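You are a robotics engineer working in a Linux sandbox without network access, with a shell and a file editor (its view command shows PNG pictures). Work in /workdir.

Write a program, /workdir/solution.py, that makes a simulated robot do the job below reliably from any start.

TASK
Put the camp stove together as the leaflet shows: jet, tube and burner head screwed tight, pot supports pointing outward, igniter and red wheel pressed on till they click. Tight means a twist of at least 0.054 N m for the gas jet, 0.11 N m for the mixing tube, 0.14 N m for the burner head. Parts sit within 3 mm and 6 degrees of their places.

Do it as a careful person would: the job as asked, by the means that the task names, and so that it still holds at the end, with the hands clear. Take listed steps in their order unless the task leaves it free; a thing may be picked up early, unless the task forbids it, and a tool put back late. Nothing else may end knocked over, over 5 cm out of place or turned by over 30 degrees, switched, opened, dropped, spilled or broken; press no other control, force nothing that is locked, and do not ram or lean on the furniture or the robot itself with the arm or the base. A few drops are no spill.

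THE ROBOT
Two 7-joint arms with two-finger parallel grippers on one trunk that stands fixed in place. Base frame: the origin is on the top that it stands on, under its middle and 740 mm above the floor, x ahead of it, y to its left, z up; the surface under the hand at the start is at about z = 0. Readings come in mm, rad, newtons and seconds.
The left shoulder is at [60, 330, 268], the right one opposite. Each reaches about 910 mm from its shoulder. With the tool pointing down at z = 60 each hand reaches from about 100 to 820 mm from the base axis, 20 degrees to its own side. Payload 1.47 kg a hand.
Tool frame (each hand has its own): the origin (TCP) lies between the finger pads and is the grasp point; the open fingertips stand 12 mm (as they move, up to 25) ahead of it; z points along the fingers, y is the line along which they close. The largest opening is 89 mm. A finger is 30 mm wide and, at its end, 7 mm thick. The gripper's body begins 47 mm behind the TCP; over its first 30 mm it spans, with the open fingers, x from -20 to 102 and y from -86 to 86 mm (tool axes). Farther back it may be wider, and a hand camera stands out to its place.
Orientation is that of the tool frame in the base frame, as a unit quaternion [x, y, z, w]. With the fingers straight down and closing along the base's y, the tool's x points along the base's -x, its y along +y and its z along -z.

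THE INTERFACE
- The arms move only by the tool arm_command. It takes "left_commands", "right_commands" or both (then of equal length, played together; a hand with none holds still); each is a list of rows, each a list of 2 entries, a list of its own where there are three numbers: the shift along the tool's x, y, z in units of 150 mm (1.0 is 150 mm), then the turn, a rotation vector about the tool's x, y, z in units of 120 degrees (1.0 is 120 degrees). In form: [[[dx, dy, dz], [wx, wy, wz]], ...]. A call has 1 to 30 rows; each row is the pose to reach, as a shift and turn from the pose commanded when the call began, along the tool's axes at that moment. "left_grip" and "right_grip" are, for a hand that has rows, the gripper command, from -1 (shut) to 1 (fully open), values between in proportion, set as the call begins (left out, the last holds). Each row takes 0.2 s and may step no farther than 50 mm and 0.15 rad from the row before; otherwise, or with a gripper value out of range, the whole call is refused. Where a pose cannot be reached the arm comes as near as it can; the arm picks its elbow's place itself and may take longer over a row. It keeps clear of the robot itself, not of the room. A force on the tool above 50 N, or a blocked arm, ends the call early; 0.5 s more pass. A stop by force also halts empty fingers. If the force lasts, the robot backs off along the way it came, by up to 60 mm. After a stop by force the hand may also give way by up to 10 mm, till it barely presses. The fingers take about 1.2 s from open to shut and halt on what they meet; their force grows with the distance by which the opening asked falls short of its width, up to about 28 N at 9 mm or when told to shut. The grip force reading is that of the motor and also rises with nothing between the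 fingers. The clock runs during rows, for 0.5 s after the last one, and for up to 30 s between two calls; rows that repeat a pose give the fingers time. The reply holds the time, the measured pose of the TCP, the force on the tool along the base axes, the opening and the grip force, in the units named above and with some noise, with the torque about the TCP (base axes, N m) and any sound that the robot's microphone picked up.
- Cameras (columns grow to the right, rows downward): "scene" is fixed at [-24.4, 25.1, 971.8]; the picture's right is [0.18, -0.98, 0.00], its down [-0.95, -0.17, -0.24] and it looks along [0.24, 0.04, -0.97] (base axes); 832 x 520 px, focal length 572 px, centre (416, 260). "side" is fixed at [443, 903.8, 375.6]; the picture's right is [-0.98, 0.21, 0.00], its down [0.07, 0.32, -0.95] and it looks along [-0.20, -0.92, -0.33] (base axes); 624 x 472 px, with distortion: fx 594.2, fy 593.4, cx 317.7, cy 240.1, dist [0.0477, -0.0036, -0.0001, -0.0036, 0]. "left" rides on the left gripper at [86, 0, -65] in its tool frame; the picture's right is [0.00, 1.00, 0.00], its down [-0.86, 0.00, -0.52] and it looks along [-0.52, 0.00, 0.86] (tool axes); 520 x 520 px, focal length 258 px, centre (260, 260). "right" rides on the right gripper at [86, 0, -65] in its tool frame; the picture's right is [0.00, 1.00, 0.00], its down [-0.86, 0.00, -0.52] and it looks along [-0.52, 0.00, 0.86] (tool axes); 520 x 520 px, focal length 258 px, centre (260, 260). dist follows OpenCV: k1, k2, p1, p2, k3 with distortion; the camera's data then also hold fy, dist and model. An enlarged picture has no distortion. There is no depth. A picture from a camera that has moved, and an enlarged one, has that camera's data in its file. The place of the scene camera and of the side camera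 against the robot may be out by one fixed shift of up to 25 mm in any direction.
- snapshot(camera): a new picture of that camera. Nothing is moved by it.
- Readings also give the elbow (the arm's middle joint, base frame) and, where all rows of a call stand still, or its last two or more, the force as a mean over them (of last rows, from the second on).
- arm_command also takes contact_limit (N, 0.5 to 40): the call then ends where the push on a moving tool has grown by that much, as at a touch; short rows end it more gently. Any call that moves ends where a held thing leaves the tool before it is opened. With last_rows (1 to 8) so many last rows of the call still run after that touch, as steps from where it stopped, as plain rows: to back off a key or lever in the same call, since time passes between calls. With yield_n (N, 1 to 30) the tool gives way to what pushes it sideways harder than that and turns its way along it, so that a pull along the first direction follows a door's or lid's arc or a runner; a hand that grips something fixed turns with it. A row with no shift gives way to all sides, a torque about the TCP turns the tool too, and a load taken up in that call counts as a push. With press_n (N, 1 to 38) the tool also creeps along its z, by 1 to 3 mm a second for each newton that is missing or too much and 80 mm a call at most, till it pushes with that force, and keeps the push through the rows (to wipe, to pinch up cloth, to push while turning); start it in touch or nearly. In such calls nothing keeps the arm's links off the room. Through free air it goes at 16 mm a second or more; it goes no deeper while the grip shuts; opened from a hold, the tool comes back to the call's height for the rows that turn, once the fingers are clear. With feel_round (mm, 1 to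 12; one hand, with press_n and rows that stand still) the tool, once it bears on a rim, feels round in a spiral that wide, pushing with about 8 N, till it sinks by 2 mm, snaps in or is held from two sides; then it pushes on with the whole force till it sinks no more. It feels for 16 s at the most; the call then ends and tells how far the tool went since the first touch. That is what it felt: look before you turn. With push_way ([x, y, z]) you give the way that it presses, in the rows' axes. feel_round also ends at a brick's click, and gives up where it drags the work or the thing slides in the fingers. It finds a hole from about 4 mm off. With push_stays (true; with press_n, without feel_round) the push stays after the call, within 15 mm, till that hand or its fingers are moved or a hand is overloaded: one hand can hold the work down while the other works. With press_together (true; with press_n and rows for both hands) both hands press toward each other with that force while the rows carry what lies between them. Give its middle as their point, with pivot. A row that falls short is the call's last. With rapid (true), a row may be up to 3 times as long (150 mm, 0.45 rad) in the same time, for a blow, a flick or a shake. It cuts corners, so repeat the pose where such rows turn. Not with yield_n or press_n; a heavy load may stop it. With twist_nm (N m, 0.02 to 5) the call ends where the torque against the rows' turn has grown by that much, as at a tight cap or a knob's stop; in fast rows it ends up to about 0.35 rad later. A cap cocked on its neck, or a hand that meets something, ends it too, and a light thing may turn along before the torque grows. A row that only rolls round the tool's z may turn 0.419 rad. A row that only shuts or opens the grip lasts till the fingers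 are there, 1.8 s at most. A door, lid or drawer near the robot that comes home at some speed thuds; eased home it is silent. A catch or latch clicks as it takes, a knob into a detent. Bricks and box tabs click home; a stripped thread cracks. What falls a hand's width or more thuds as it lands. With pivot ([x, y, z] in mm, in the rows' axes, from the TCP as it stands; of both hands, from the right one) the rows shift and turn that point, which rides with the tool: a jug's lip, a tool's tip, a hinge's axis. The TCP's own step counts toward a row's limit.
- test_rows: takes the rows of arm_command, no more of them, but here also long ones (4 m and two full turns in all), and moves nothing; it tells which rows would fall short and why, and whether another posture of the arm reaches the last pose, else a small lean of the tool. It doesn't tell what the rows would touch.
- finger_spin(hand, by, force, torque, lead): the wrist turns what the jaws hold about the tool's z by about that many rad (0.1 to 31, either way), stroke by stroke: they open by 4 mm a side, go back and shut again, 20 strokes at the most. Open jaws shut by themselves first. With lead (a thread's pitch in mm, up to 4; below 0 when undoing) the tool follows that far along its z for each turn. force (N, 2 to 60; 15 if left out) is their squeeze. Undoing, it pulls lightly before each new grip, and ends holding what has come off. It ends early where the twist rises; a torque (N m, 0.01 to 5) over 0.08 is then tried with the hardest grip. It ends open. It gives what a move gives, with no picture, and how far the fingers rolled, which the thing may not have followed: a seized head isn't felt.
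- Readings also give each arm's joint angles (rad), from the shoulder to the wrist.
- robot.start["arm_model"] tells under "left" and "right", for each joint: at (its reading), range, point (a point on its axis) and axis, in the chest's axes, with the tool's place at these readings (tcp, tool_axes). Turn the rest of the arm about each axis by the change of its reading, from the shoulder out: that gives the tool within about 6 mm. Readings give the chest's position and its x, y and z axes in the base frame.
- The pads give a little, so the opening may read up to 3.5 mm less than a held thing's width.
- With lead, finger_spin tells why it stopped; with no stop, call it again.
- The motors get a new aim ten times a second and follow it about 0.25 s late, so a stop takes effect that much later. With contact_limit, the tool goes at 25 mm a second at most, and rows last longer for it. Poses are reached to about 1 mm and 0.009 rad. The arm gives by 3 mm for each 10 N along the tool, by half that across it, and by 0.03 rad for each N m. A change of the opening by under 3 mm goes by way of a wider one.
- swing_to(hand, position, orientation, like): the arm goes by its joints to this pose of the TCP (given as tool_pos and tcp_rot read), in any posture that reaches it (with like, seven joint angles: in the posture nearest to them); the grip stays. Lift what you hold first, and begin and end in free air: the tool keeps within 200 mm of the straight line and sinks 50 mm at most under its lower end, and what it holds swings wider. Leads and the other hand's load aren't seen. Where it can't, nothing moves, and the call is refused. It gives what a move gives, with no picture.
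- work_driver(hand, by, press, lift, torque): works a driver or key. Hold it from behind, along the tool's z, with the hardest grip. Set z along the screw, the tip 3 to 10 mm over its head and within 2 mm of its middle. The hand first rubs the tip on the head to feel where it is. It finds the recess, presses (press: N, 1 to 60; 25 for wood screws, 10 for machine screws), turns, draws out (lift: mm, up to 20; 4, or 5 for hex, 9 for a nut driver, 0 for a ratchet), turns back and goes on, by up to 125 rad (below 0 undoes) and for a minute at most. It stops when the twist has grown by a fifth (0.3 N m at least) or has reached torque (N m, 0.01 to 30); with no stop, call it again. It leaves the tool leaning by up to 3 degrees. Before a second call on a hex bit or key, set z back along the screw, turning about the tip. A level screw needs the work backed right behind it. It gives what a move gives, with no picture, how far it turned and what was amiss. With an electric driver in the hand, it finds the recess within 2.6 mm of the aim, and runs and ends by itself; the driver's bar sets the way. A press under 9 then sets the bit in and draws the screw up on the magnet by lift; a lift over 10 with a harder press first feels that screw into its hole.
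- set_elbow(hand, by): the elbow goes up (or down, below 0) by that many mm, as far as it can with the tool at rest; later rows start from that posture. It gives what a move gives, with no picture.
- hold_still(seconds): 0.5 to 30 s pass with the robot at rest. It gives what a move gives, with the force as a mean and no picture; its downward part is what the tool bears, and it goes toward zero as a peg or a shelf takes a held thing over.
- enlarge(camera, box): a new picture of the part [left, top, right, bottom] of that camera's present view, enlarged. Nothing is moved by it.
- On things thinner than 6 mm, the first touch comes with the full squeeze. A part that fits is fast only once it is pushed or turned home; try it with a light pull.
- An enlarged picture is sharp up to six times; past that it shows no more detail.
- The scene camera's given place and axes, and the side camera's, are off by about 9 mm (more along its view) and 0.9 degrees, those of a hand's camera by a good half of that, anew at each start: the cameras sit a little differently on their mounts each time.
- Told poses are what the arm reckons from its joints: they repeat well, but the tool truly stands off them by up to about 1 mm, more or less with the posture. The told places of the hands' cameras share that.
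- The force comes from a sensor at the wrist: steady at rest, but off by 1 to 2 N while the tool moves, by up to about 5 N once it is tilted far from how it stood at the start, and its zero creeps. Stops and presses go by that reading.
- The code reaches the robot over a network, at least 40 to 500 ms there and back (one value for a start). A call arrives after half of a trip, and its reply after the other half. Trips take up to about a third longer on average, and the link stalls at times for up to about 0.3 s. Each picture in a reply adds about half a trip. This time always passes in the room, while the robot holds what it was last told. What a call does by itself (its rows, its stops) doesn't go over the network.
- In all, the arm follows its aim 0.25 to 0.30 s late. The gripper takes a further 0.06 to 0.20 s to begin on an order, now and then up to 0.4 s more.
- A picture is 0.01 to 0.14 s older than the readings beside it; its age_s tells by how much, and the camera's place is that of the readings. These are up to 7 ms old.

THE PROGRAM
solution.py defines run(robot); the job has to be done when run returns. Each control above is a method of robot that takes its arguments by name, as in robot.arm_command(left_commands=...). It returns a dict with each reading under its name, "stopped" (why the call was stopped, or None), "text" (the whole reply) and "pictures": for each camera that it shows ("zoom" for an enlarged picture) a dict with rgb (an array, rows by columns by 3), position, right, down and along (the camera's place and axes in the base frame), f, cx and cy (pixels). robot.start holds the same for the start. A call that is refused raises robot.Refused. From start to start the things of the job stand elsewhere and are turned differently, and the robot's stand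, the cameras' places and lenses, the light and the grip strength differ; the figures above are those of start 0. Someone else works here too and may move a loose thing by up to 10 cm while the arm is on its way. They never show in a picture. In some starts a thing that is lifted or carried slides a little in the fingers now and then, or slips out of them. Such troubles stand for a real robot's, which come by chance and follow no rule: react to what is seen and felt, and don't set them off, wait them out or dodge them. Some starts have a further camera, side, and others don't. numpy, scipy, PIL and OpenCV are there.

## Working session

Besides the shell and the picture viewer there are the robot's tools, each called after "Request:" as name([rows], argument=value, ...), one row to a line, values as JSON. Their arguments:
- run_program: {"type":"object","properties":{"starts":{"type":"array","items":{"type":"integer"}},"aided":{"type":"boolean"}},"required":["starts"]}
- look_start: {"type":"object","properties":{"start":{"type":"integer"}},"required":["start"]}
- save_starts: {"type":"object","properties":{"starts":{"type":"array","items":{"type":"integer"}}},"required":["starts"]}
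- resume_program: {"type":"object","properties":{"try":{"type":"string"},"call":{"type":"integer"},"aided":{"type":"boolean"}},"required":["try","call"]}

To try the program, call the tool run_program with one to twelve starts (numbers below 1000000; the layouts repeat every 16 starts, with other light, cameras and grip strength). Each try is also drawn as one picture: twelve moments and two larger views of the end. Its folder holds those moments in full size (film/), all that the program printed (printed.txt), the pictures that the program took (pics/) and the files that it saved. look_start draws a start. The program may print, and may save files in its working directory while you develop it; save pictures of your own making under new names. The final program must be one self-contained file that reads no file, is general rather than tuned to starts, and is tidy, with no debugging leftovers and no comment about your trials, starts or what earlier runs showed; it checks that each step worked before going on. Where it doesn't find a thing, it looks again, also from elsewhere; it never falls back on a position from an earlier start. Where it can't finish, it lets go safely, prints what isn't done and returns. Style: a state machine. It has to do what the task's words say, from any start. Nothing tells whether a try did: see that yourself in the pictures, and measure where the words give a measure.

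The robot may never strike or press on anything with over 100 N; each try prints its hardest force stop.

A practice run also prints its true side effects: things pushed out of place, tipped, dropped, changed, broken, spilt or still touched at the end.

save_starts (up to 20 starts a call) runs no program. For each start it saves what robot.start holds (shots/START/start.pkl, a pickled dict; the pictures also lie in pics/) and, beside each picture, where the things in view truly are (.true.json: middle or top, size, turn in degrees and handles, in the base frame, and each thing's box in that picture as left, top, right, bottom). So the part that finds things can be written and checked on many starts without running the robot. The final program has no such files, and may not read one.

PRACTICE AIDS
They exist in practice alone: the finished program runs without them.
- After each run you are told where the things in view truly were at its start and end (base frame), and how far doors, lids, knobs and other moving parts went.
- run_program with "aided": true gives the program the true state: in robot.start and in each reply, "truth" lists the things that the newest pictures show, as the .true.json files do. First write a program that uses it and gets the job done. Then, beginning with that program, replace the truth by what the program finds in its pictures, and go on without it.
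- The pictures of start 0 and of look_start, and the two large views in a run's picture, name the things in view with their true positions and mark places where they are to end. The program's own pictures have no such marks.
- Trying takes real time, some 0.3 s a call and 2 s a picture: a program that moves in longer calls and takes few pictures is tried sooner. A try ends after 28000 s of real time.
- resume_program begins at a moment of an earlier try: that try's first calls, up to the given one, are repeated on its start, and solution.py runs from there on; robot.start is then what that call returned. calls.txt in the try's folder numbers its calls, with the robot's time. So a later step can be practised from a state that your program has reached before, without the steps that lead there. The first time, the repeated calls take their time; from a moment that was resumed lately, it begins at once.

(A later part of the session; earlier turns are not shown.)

View /tmp/m0.png

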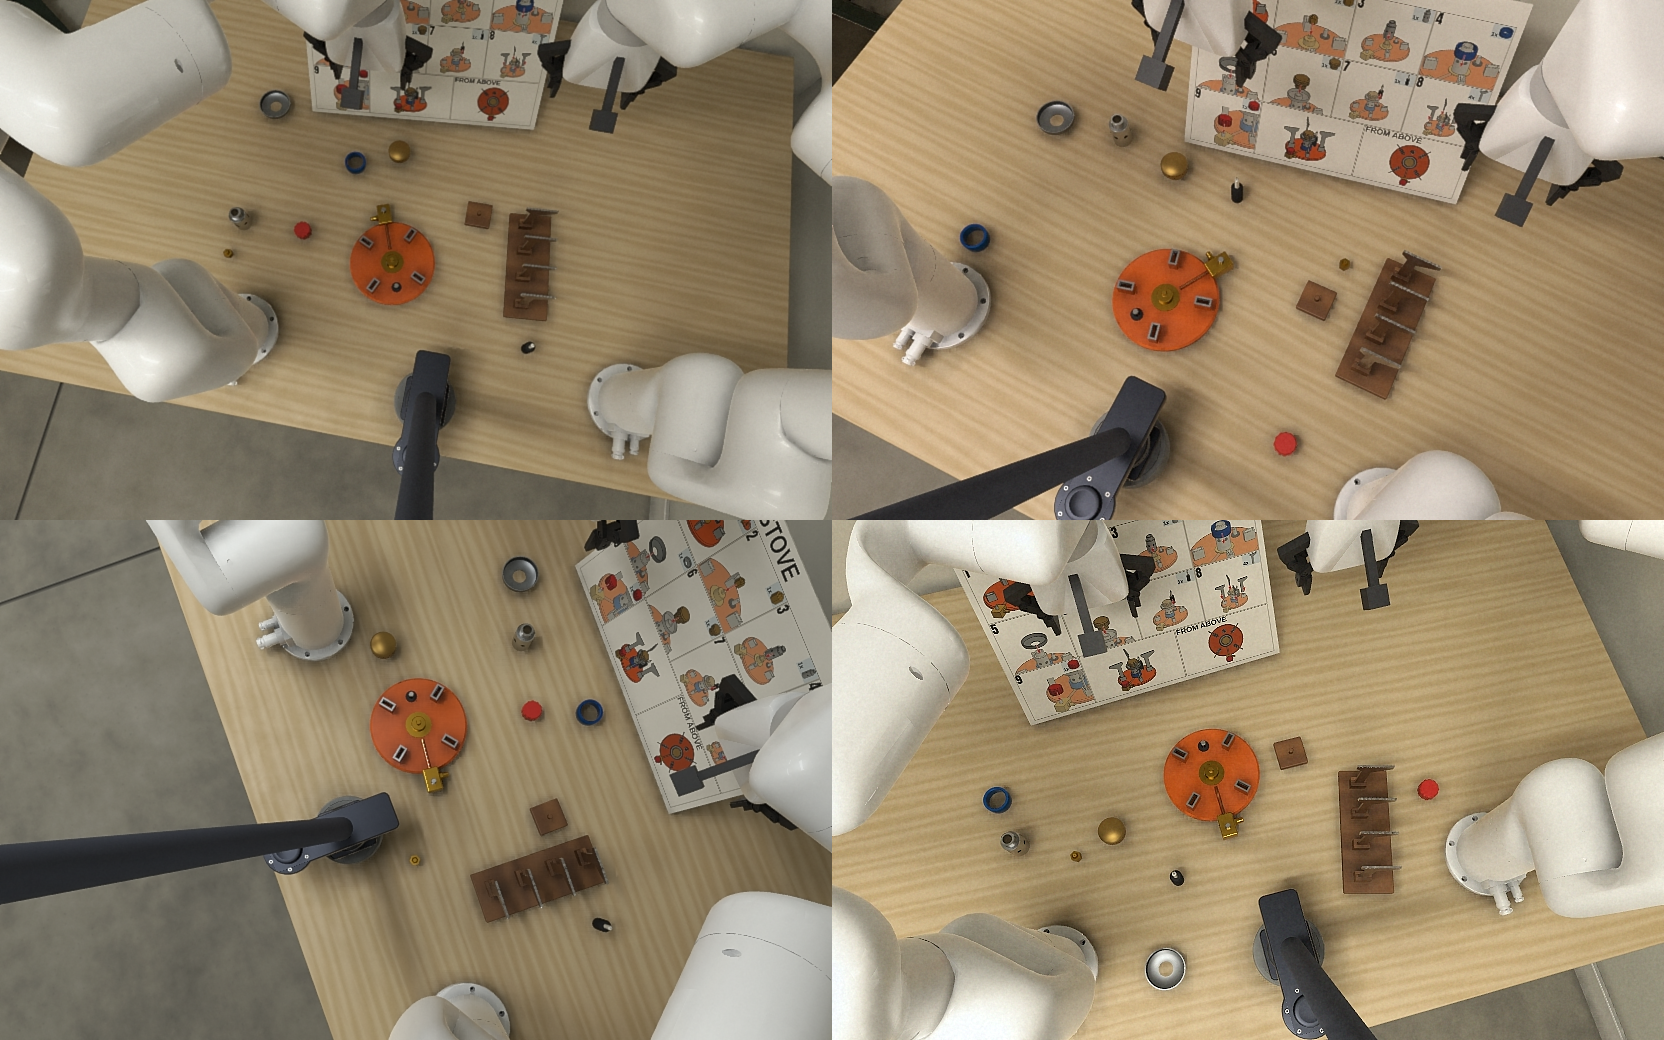

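View /tmp/m1.png

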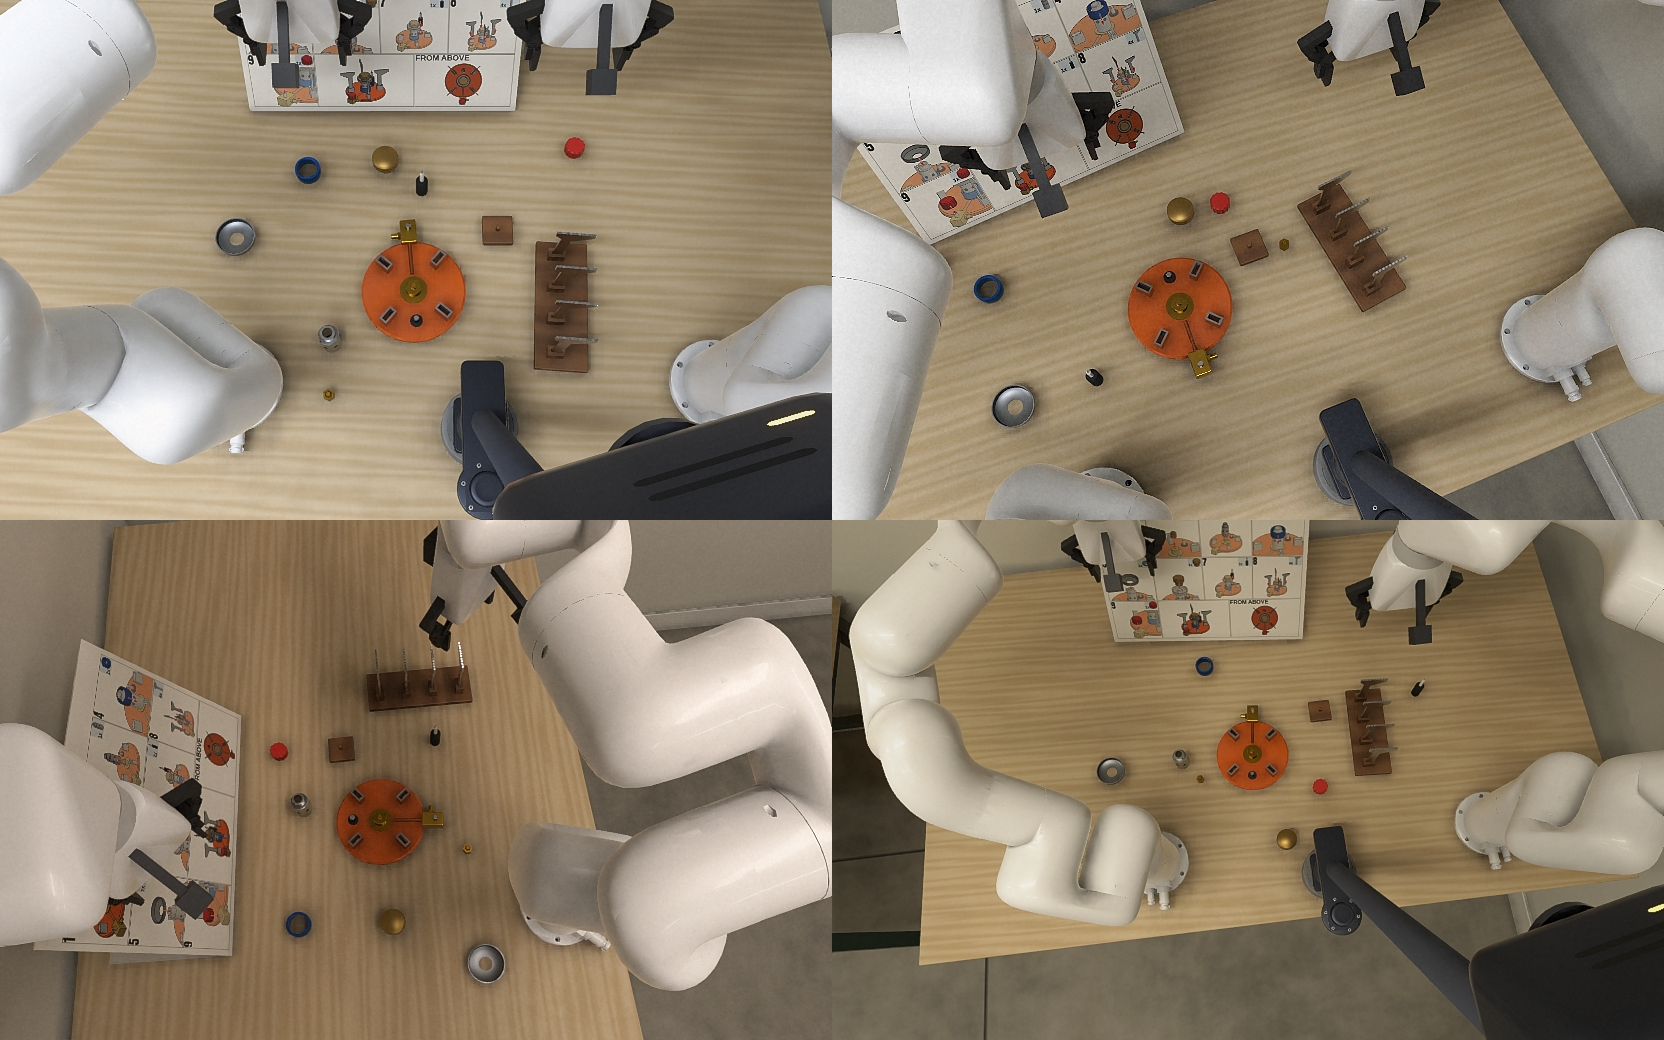

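View /tmp/m3.png

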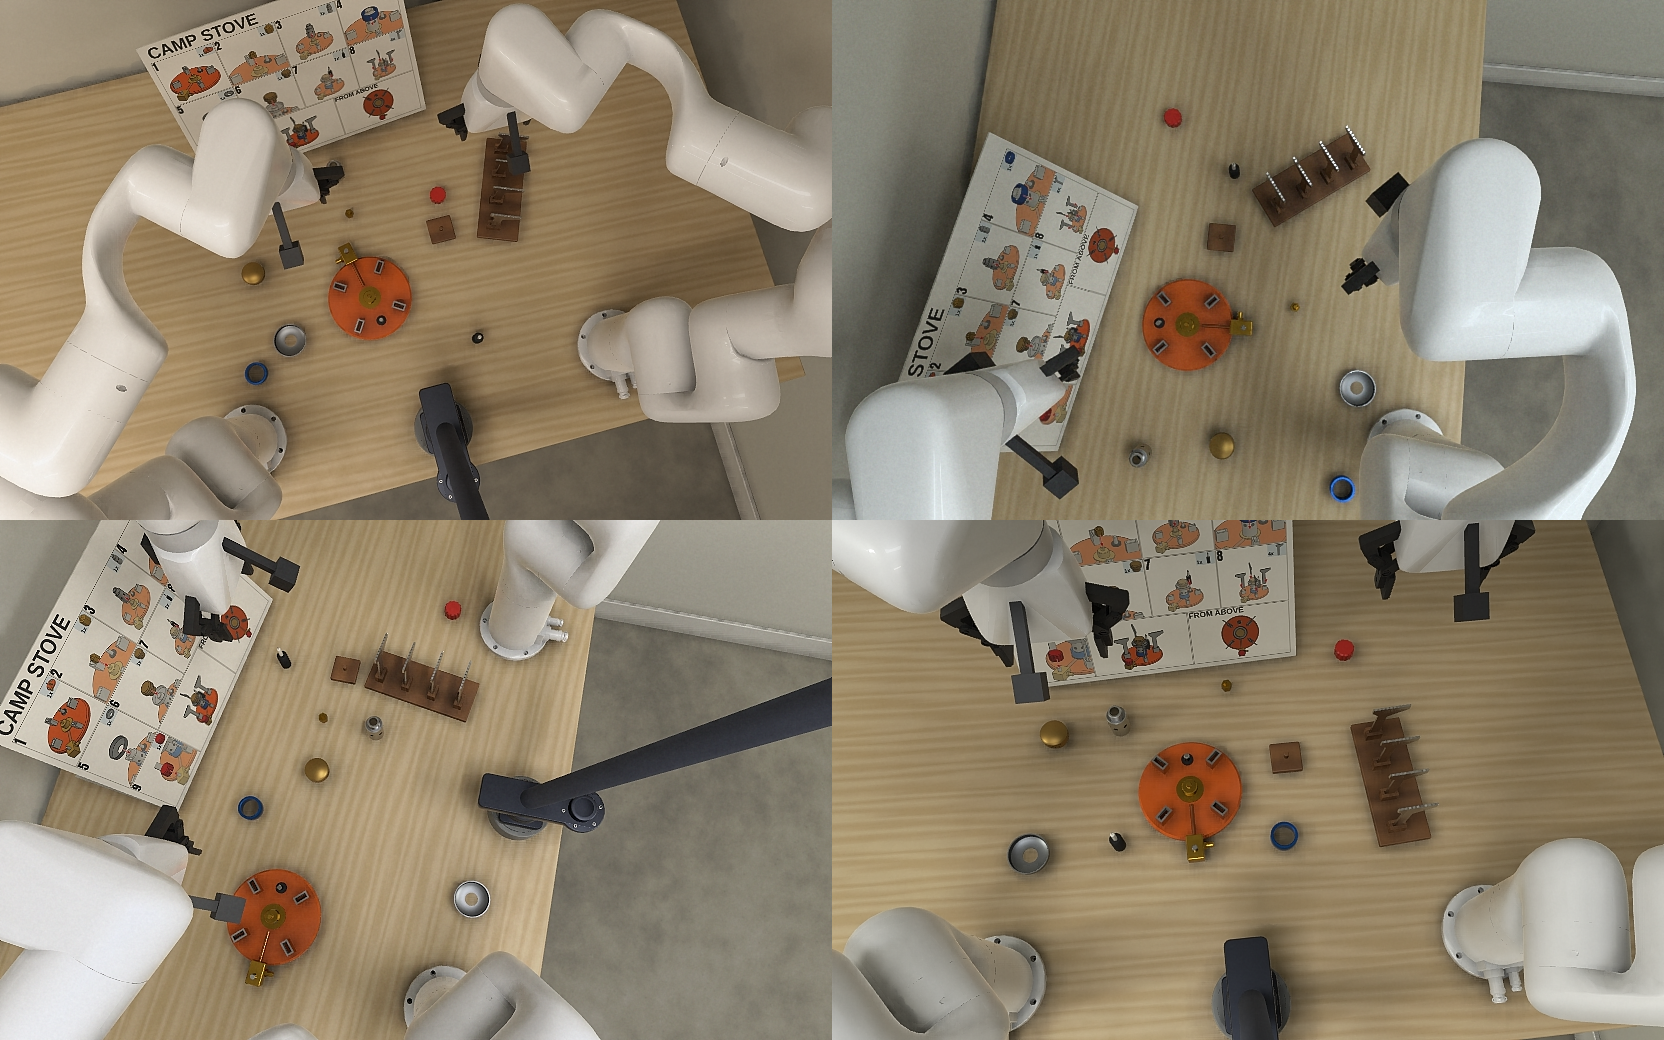

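```bash
mkdir -p /workdir/dev; cd /workdir; cat > dev/base.py <<'E'
import numpy as np, cv2, math, time
from scipy.spatial.transform import Rotation as Rot

def unit(v):
    v=np.asarray(v,float); return v/np.linalg.norm(v)
def down(yaw):
    "tool x along yaw (deg) "
    a=math.radians(yaw)
    x=np.array([math.cos(a),math.sin(a),0]); z=np.array([0,0,-1.]); return np.c_[x,np.cross(z,x),z]
def frame(z,x):
    z=unit(z); x=np.asarray(x,float); x=unit(x-z*(x@z)); return np.c_[x,np.cross(z,x),z]
class B:
    def __init__(s,robot):
        s.r=robot; s.last=robot.start
    def pose(s,h):
        return np.array(s.last[h+'_tool_pos'],float), Rot.from_quat(s.last[h+'_tcp_rot']).as_matrix()
    def rows(s,h,p,R,step=35,ang=0.13):
        p0,R0=s.pose(h)
        d=R0.T@(np.asarray(p,float)-p0); w=Rot.from_matrix(R0.T@R).as_rotvec()
        n=max(1,int(math.ceil(max(np.linalg.norm(d)/step,np.linalg.norm(w)/ang))))
        return [[list(d*k/n/150),list(w*k/n/math.radians(120))] for k in range(1,n+1)]
    def go(s,h,p,R,step=35,**kw):
        while True:
            rows=s.rows(h,p,R,step)
            s.last=s.r.arm_command(**{h+'_commands':rows[:30]},**kw)
            if len(rows)<=30 or s.last['stopped']: break
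        q,Q=s.pose(h)
        print('go',h,np.round(p,1),'err',np.round(q-p,1),np.round(np.degrees(Rot.from_matrix(Q.T@R).as_rotvec()),2),s.last['stopped'],'t',s.last['clock'],list(s.last.get('pictures',{})), s.last[h+'_joint angles'])
        return s.last
    def cam_at(s,h,c,target,xhint):
        "camera at c looking at target; tool x roughly along xhint"
        F=frame(np.asarray(target,float)-c,xhint)
        a=math.atan2(0.5182,0.8553)
        R=F@Rot.from_rotvec([0,a,0]).as_matrix()
        p=np.asarray(c,float)-R@np.array([86,0,-65.])
        return s.go(h,p,R)
E
cat dev/base.py > solution.py; cat >> solution.py <<'E'
def run(robot):
    b=B(robot)
    r=b.go('left',[300,330,330],down(180))
    print(r['text']); print(r.keys())
    r=b.go('right',[300,-250,330],down(180))
    r=robot.snapshot(camera='scene'); print(r['text'])
    for box in ([300,0,570,140],[340,190,450,320],[450,190,570,330],[210,190,330,280]):
        r=robot.enlarge(camera='scene',box=box); print(r['text'],r['pictures']['zoom']['rgb'].shape)
    b.cam_at('left',np.array([330,90,330.]),[603,104,133],[-1,0,0])
    robot.snapshot(camera='left')
    for y in (90,220,):
        for x in (60,250):
            r=robot.enlarge(camera='left',box=[x,y,x+210,y+210]); print(r['text'],r['pictures']['zoom']['rgb'].shape)
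    b.cam_at('left',np.array([238,104,220.]),[238,104,0],[-1,0,0])
    robot.snapshot(camera='left')
    r=robot.enlarge(camera='left',box=[130,130,390,390])
E
```

```text
(no output)
```

Request:
run_program(starts=[0], aided=true)

```text
start 0: the program ran to its end; ended at 10 s after 16 calls; force stops 0; side effects: none; picture: runs/002_start0/film.png
truly, at the start (base frame, mm): stove base middle [238.0, 104.0, 17.0], turned 110.0 degrees; air collar middle [398.0, 201.0, 9.0], turned 167.0 degrees; wind guard middle [486.0, 376.0, 7.0], turned 162.0 degrees; pot support middle [191.0, -145.0, 56.0], turned -85.0 degrees; pot support middle [238.0, -141.0, 56.0], turned -85.0 degrees; pot support middle [286.0, -137.0, 56.0], turned -85.0 degrees; pot support middle [334.0, -133.0, 56.0], turned -85.0 degrees; gas jet middle [187.0, 388.0, 8.0], turned 4.0 degrees; mixing tube middle [250.0, 377.0, 29.0], turned 30.0 degrees; burner head middle [429.0, 125.0, 16.0], turned 153.0 degrees; igniter middle [118.0, -155.0, 31.0], turned -125.0 degrees; valve wheel middle [253.0, 267.0, 9.0], turned -25.0 degrees; leaflet middle [603.0, 104.0, 133.0], turned -85.0 degrees; peg block middle [340.0, -38.0, 11.0], turned -90.0 degrees; slotted rest middle [262.0, -138.0, 14.0], turned -85.0 degrees
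truly, at the end (base frame, mm): stove base middle [238.0, 104.0, 17.0], turned 110.0 degrees; air collar middle [398.0, 201.0, 9.0], turned 167.0 degrees; wind guard middle [486.0, 376.0, 7.0], turned 162.0 degrees; pot support middle [191.0, -145.0, 56.0], turned -85.0 degrees; pot support middle [238.0, -141.0, 56.0], turned -85.0 degrees; pot support middle [286.0, -137.0, 56.0], turned -85.0 degrees; pot support middle [334.0, -133.0, 56.0], turned -85.0 degrees; gas jet middle [187.0, 388.0, 8.0], turned 4.0 degrees; mixing tube middle [250.0, 377.0, 29.0], turned 30.0 degrees; burner head middle [429.0, 125.0, 16.0], turned 153.0 degrees; igniter middle [118.0, -155.0, 31.0], turned -125.0 degrees; valve wheel middle [253.0, 267.0, 9.0], turned -25.0 degrees; peg block middle [340.0, -38.0, 11.0], turned -90.0 degrees; slotted rest middle [262.0, -138.0, 14.0], turned -85.0 degrees; leaflet middle [603.0, 104.0, 133.0], turned -85.0 degrees
go left [300 330 330] err [-0.6  0.2 -0.6] [-0.11  0.11  0.11] None t 2.2 [] [0.518, -0.89, -0.309, 2.409, -0.239, 1.597, -2.827]
clock: 2.2
left_tool_pos: [299.4, 330.2, 329.4]
left_tcp_rot: [-0.001, 1.0, -0.001, 0.001]
left_contact_force: [0.2, -0.2, -0.2]
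left_wrist_torque: [0.02, 0.03, 0.0]
left_gripper_width: 88.7
left_gripper_force: 0.0
left_joint angles: [0.518, -0.89, -0.309, 2.409, -0.239, 1.597, -2.827]
left_elbow: [-102.9, 441.1, 490.9]
right_tool_pos: [440.1, -142.8, 295.9]
right_tcp_rot: [-0.001, 1.0, 0.0, 0.0]
right_contact_force: [0.2, -0.4, -0.2]
right_wrist_torque: [0.08, 0.03, -0.01]
right_gripper_width: 88.7
right_gripper_force: 0.0
right_joint angles: [1.456, -0.311, -0.876, 2.039, -0.246, 1.314, -2.475]
right_elbow: [92.9, -392.0, 557.1]
left joints allow a turn about the tool's z of: [1.745, -6.283]
chest position: [-0.1, 0.0, 268.0]
chest axes: [[1.0, 0.0001, 0.0], [-0.0001, 1.0, 0.0], [0.0, 0.0, 1.0]]
dict_keys(['stopped', 'text', 'clock', 'left_tool_pos', 'left_tcp_rot', 'left_contact_force', 'left_wrist_torque', 'left_gripper_width', 'left_gripper_force', 'left_joint angles', 'left_elbow', 'right_tool_pos', 'right_tcp_rot', 'right_contact_force', 'right_wrist_torque', 'right_gripper_width', 'right_gripper_force', 'right_joint angles', 'right_elbow', "left joints allow a turn about the tool's z of", 'chest position', 'chest axes', 'truth', 'pictures'])
go right [ 300 -250  330] err [-0.4 -0.4  0.5] [0.11 0.34 0.  ] None t 4.0 [] [1.175, -0.955, -0.492, 2.367, -0.4, 1.656, -2.306]
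taken
3.08 times; it has an f, cx and cy of its own (520, 832, 3)
4.00 times; it has an f, cx and cy of its own (520, 832, 3)
3.71 times; it has an f, cx and cy of its own (520, 832, 3)
5.78 times; it has an f, cx and cy of its own (520, 832, 3)
go left [434.5  91.9 303.7] err [-0.8 -1.1  0.8] [ 0.   -0.06 -0.11] None t 7.1 [] [0.628, -0.326, 0.065, 2.251, -0.346, 0.972, -2.302]
2.48 times; it has an f, cx and cy of its own (520, 520, 3)
2.48 times; it has an f, cx and cy of its own (520, 520, 3)
2.48 times; it has an f, cx and cy of its own (520, 520, 3)
2.48 times; it has an f, cx and cy of its own (520, 520, 3)
go left [277.9 104.  119.8] err [ 0.6  1.2 -0.2] [ 0.06  0.11 -0.22] None t 10.1 [] [0.691, 0.003, -0.096, 2.377, 0.312, 1.241, -2.724]
```

```bash
cd /workdir; ls -R runs/002_start0; cat runs/002_start0/calls.txt | cut -c1-200
```

```text
runs/002_start0:
calls.txt
film
film.png
pics
printed.txt
solution.py

runs/002_start0/film:
00_0s.png
01_0s.png
02_4s.png
03_4s.png
04_4s.png
05_4s.png
06_10s.png
07_10s.png
08_10s.png
09_10s.png
10_10s.png
11_10s.png

runs/002_start0/pics:
000_left.json
000_left.png
000_right.json
000_right.png
000_scene.json
000_scene.png
000_side.json
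000_side.png
003_scene.json
003_scene.png
004_zoom.json
004_zoom.png
005_zoom.json
005_zoom.png
006_zoom.json
006_zoom.png
007_zoom.json
007_zoom.png
009_left.json
009_left.png
010_zoom.json
010_zoom.png
011_zoom.json
011_zoom.png
012_zoom.json
012_zoom.png
013_zoom.json
013_zoom.png
016_left.json
016_left.png
017_zoom.json
017_zoom.png
1 2.2 s arm_command
2 4.0 s arm_command
3 4.1 s snapshot
4 4.3 s enlarge
5 4.4 s enlarge
6 4.6 s enlarge
7 4.8 s enlarge
8 7.1 s arm_command
9 7.2 s snapshot
10 7.3 s enlarge
11 7.5 s enlarge
12 7.6 s enlarge
13 7.8 s enlarge
14 10.1 s arm_command
15 10.2 s snapshot
16 10.3 s enlarge
```

View /workdir/runs/002_start0/film.png

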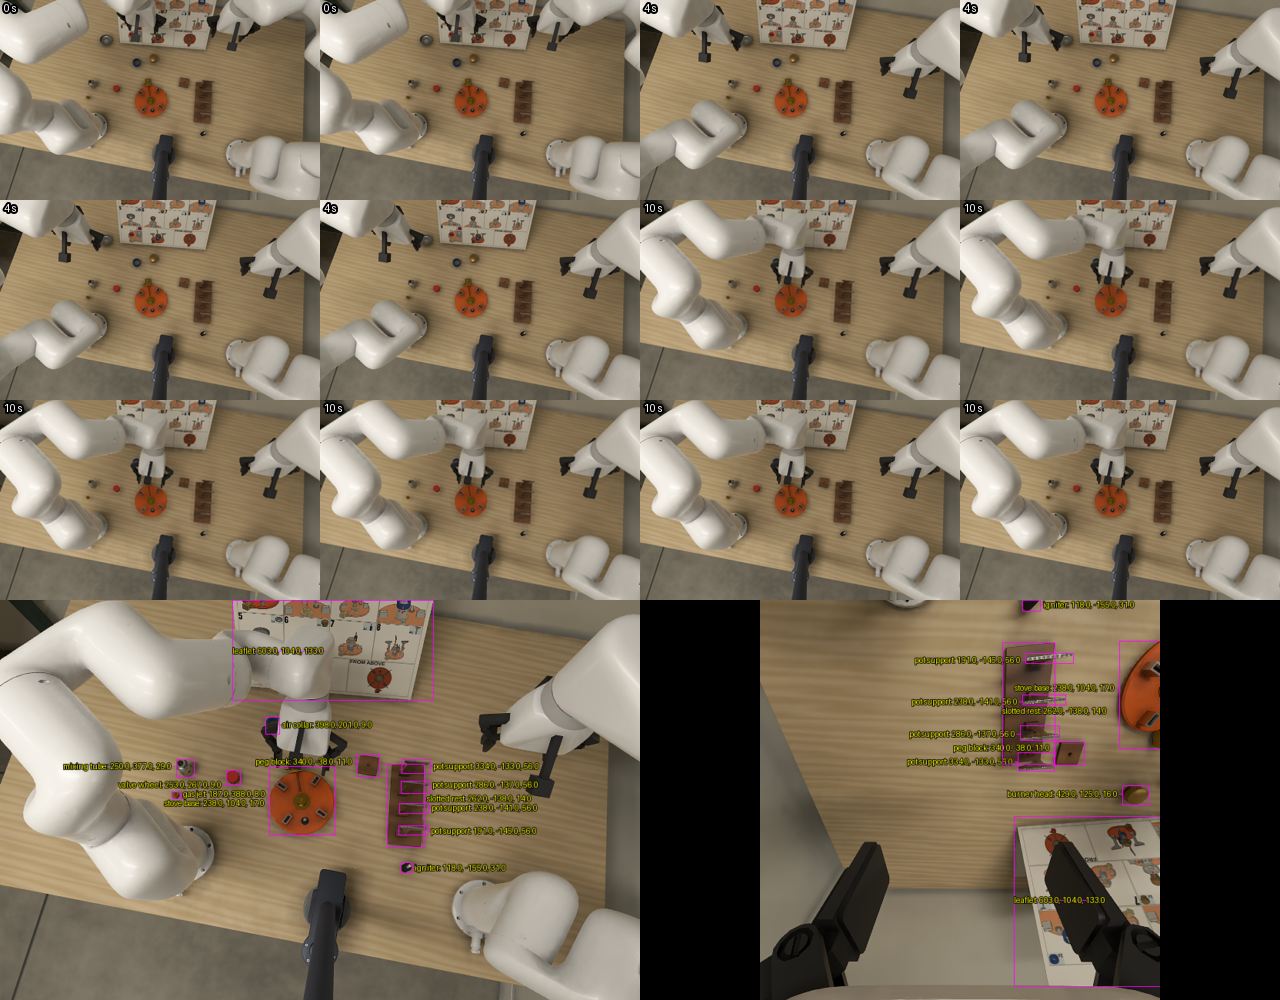

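```bash
cd /workdir; cat > dev/mont.py <<'E'
import sys,cv2,numpy as np
# mont.py out cols [rot] files...
out=sys.argv[1]; cols=int(sys.argv[2]); fs=sys.argv[3:]
rot=False; sc=1
while fs[0] in('rot',) or fs[0].startswith('s='):
    if fs[0]=='rot': rot=True
    else: sc=float(fs[0][2:])
    fs=fs[1:]
ims=[]
for f in fs:
    im=cv2.imread(f)
    if rot: im=im[::-1,::-1].copy()
    if sc!=1: im=cv2.resize(im,None,fx=sc,fy=sc,interpolation=cv2.INTER_AREA if sc<1 else cv2.INTER_CUBIC)
    cv2.putText(im,f.split('/')[-1][:-4],(3,14),0,0.5,(0,255,255),1)
    ims.append(im)
H=max(i.shape[0] for i in ims); W=max(i.shape[1] for i in ims)
rows=(len(ims)+cols-1)//cols
m=np.zeros((H*rows,W*cols,3),np.uint8)
for k,i in enumerate(ims): m[k//cols*H:k//cols*H+i.shape[0],k%cols*W:k%cols*W+i.shape[1]]=i
cv2.imwrite(out,m)
E
P=runs/002_start0/pics; python3 dev/mont.py /tmp/a.png 2 rot $P/013_zoom.png $P/012_zoom.png $P/011_zoom.png $P/010_zoom.png;  python3 dev/mont.py /tmp/b.png 2 $P/004_zoom.png $P/005_zoom.png $P/006_zoom.png $P/007_zoom.png; python3 dev/mont.py /tmp/c.png 3 $P/009_left.png $P/016_left.png $P/017_zoom.png
```

```text
(no output)
```

View /tmp/a.png

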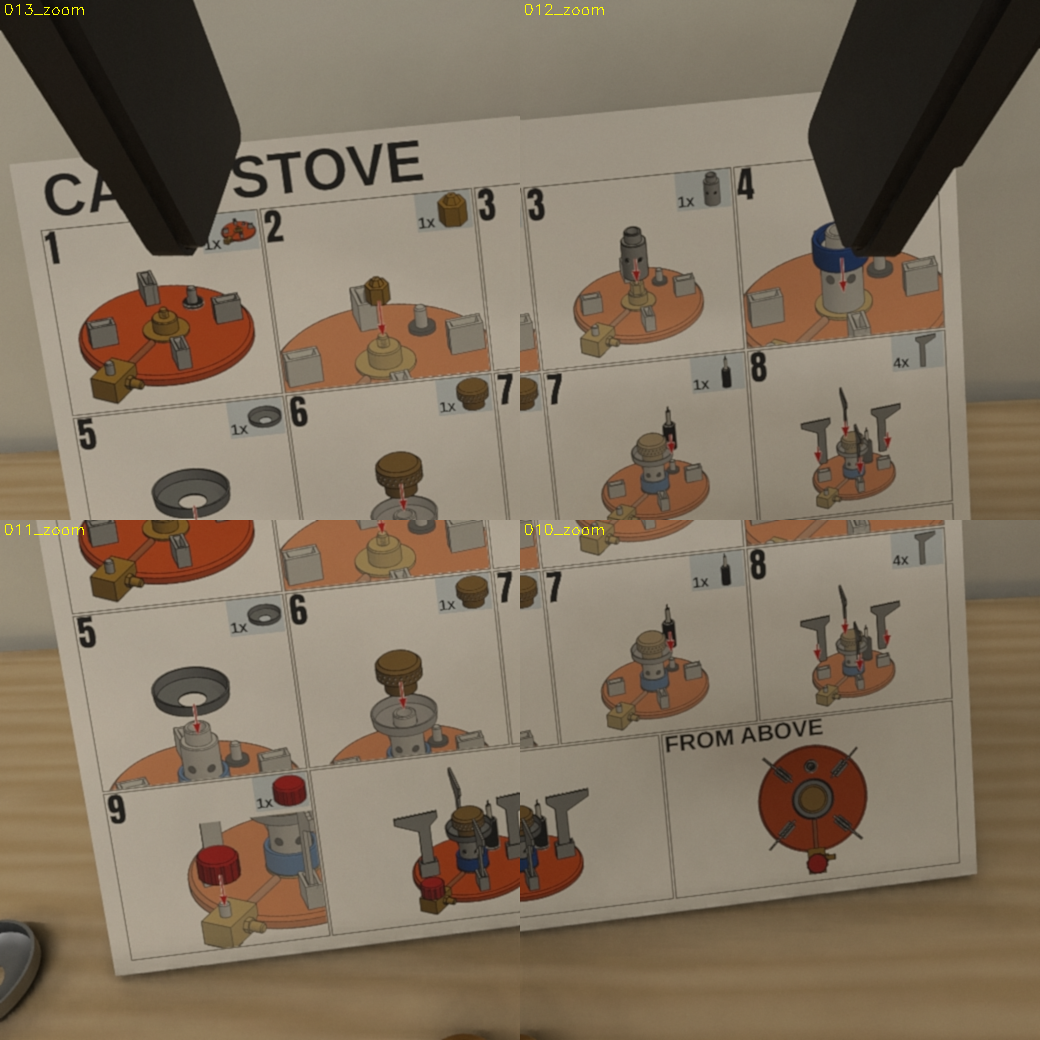

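View /tmp/b.png

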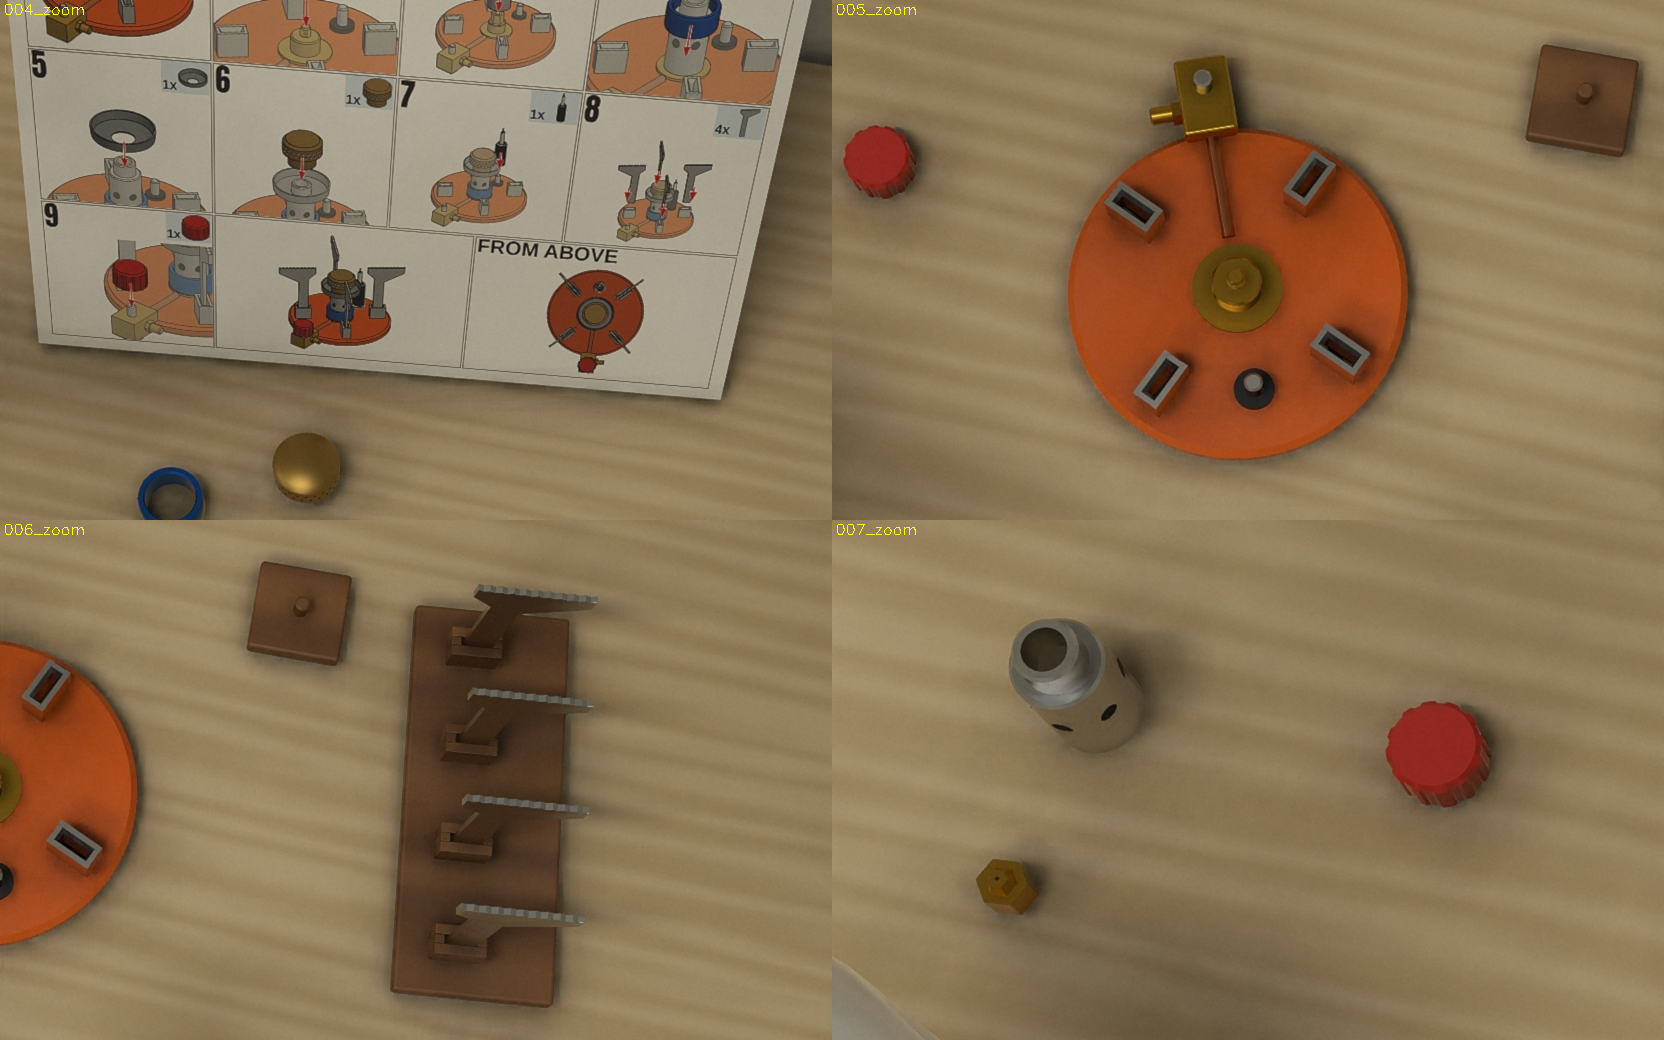

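View /tmp/c.png

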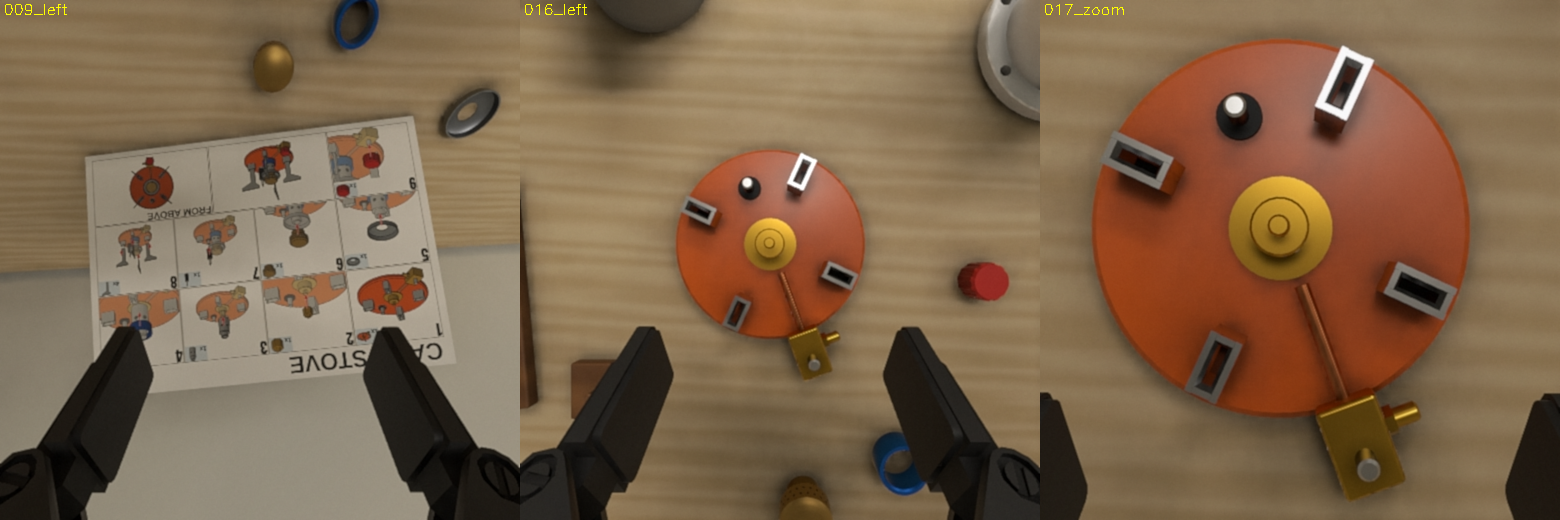

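```bash
cd /workdir; cat >> dev/base.py <<'E'
def project(pic,P):
    d=np.asarray(P,float)-pic['position']
    z=d@pic['along']
    return np.stack([pic['cx']+pic['f']*(d@pic['right'])/z,pic['cy']+pic['f']*(d@pic['down'])/z],-1)
def zoom_on(robot,cam,pic,P,size):
    u,v=project(pic,P); h=pic['f']*size/2/((np.asarray(P)-pic['position'])@pic['along'])
    H,W=pic['rgb'].shape[:2]
    h=max(h,H/12); w=h*W/H
    u=min(max(u,w),W-w); v=min(max(v,h),H-h)
    return robot.enlarge(camera=cam,box=[int(u-w),int(v-h),int(u+w),int(v+h)])['pictures']['zoom']
E
cat dev/base.py > solution.py; cat >> solution.py <<'E'
def run(robot):
    b=B(robot)
    T={}
    for t in robot.start['truth']: T.setdefault(t['name'],t)
    side=robot.start['pictures']['side']
    for n in ['gas jet','mixing tube','air collar','wind guard','burner head','igniter','valve wheel','pot support','peg block']:
        zoom_on(robot,'side',side,T[n]['centre'],max(T[n]['size'])*1.4)
    zoom_on(robot,'side',side,T['stove base']['centre'],130)
    def view(h,c,P,size,hint=[0,0,1]):
        b.cam_at(h,np.array(c,float),P,hint)
        pic=robot.snapshot(camera=h)['pictures'][h]
        return zoom_on(robot,h,pic,P,size)
    view('left',[238,250,200.],[238,104,20],180)
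    view('left',[238,260,160.],[238,104,20],180)
    pic=robot.snapshot(camera='left')['pictures']['left']
    zoom_on(robot,'left',pic,[238,104,20],60)
    zoom_on(robot,'left',pic,[238+90*.94,104+90*.34,20],60)
    zoom_on(robot,'left',pic,[238-45*.94,104-45*.34,20],60)
    b.go('left',[300,330,330],down(180))
    b.go('right',[400,-150,250],down(0))
    view('right',[500,-130,170.],[334,-133,56],130)
E
```

```text
(no output)
```

Request:
run_program(starts=[0], aided=true)

```text
start 0: the program ran to its end; ended at 20 s after 25 calls; force stops 0; side effects: stove leaflet is still touched; picture: runs/003_start0/film.png
truly, at the start (base frame, mm): stove base middle [238.0, 104.0, 17.0], turned 110.0 degrees; air collar middle [398.0, 201.0, 9.0], turned 167.0 degrees; wind guard middle [486.0, 376.0, 7.0], turned 162.0 degrees; pot support middle [191.0, -145.0, 56.0], turned -85.0 degrees; pot support middle [238.0, -141.0, 56.0], turned -85.0 degrees; pot support middle [286.0, -137.0, 56.0], turned -85.0 degrees; pot support middle [334.0, -133.0, 56.0], turned -85.0 degrees; gas jet middle [187.0, 388.0, 8.0], turned 4.0 degrees; mixing tube middle [250.0, 377.0, 29.0], turned 30.0 degrees; burner head middle [429.0, 125.0, 16.0], turned 153.0 degrees; igniter middle [118.0, -155.0, 31.0], turned -125.0 degrees; valve wheel middle [253.0, 267.0, 9.0], turned -25.0 degrees; leaflet middle [603.0, 104.0, 133.0], turned -85.0 degrees; peg block middle [340.0, -38.0, 11.0], turned -90.0 degrees; slotted rest middle [262.0, -138.0, 14.0], turned -85.0 degrees
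truly, at the end (base frame, mm): stove base middle [238.0, 104.0, 17.0], turned 110.0 degrees; air collar middle [398.0, 201.0, 9.0], turned 167.0 degrees; wind guard middle [486.0, 376.0, 7.0], turned 162.0 degrees; pot support middle [191.0, -145.0, 56.0], turned -85.0 degrees; pot support middle [238.0, -141.0, 56.0], turned -85.0 degrees; pot support middle [286.0, -137.0, 56.0], turned -85.0 degrees; pot support middle [334.0, -133.0, 56.0], turned -85.0 degrees; gas jet middle [187.0, 388.0, 8.0], turned 4.0 degrees; mixing tube middle [250.0, 377.0, 29.0], turned 30.0 degrees; burner head middle [429.0, 125.0, 16.0], turned 153.0 degrees; igniter middle [118.0, -155.0, 31.0], turned -125.0 degrees; valve wheel middle [253.0, 267.0, 9.0], turned -25.0 degrees; peg block middle [340.0, -38.0, 11.0], turned -90.0 degrees; slotted rest middle [262.0, -138.0, 14.0], turned -85.0 degrees; leaflet middle [656.0, 100.0, 137.0], turned -74.0 degrees
go left [238.  217.9  97.1] err [ 0.5 -0.1 -0.3] [-0.11 -0.07  0.02] None t 5.2 [] [0.394, -0.133, -0.951, 2.985, 0.922, 1.271, -2.875]
go left [238.  212.1  63.4] err [-0.1  0.2  0.3] [0.3  0.04 0.14] None t 7.5 [] [1.152, -0.867, -2.133, 2.932, 0.209, 0.841, -2.51]
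go left [300 330 330] err [-1.5 -0.2  0.9] [ 0.23  0.46 -0.11] None t 12.3 [] [0.866, -1.009, -0.471, 2.391, -0.405, 1.691, -2.597]
go right [ 400 -150  250] err [20.8  3.7 24. ] [ -0.13  -0.   -93.  ] None t 15.7 [] [2.908, -1.918, -0.496, 1.997, -1.503, 2.676, -3.063]
go right [ 440.  -131.1   80.4] err [-2.2  1.8 45.4] [-11.28  12.86  12.  ] stopped in row 15 (right hand): the arm was blocked (hand on something outside); the commanded pose is now the measured one t 19.3 [] [3.058, -1.691, -1.414, 0.759, -0.766, 2.602, -2.243]
```

```bash
cd /workdir; P=runs/003_start0/pics; ls $P/*.png; python3 dev/mont.py /tmp/a.png 3 $(ls $P/*zoom.png | head -9);  python3 dev/mont.py /tmp/b.png 3 $(ls $P/*zoom.png | tail -n +10)
```

```text
runs/003_start0/pics/000_left.png
runs/003_start0/pics/000_right.png
runs/003_start0/pics/000_scene.png
runs/003_start0/pics/000_side.png
runs/003_start0/pics/001_zoom.png
runs/003_start0/pics/002_zoom.png
runs/003_start0/pics/003_zoom.png
runs/003_start0/pics/004_zoom.png
runs/003_start0/pics/005_zoom.png
runs/003_start0/pics/006_zoom.png
runs/003_start0/pics/007_zoom.png
runs/003_start0/pics/008_zoom.png
runs/003_start0/pics/009_zoom.png
runs/003_start0/pics/010_zoom.png
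runs/003_start0/pics/013_left.png
runs/003_start0/pics/014_zoom.png
runs/003_start0/pics/016_left.png
runs/003_start0/pics/017_zoom.png
runs/003_start0/pics/018_left.png
runs/003_start0/pics/019_zoom.png
runs/003_start0/pics/020_zoom.png
runs/003_start0/pics/021_zoom.png
runs/003_start0/pics/027_right.png
runs/003_start0/pics/028_zoom.png
```

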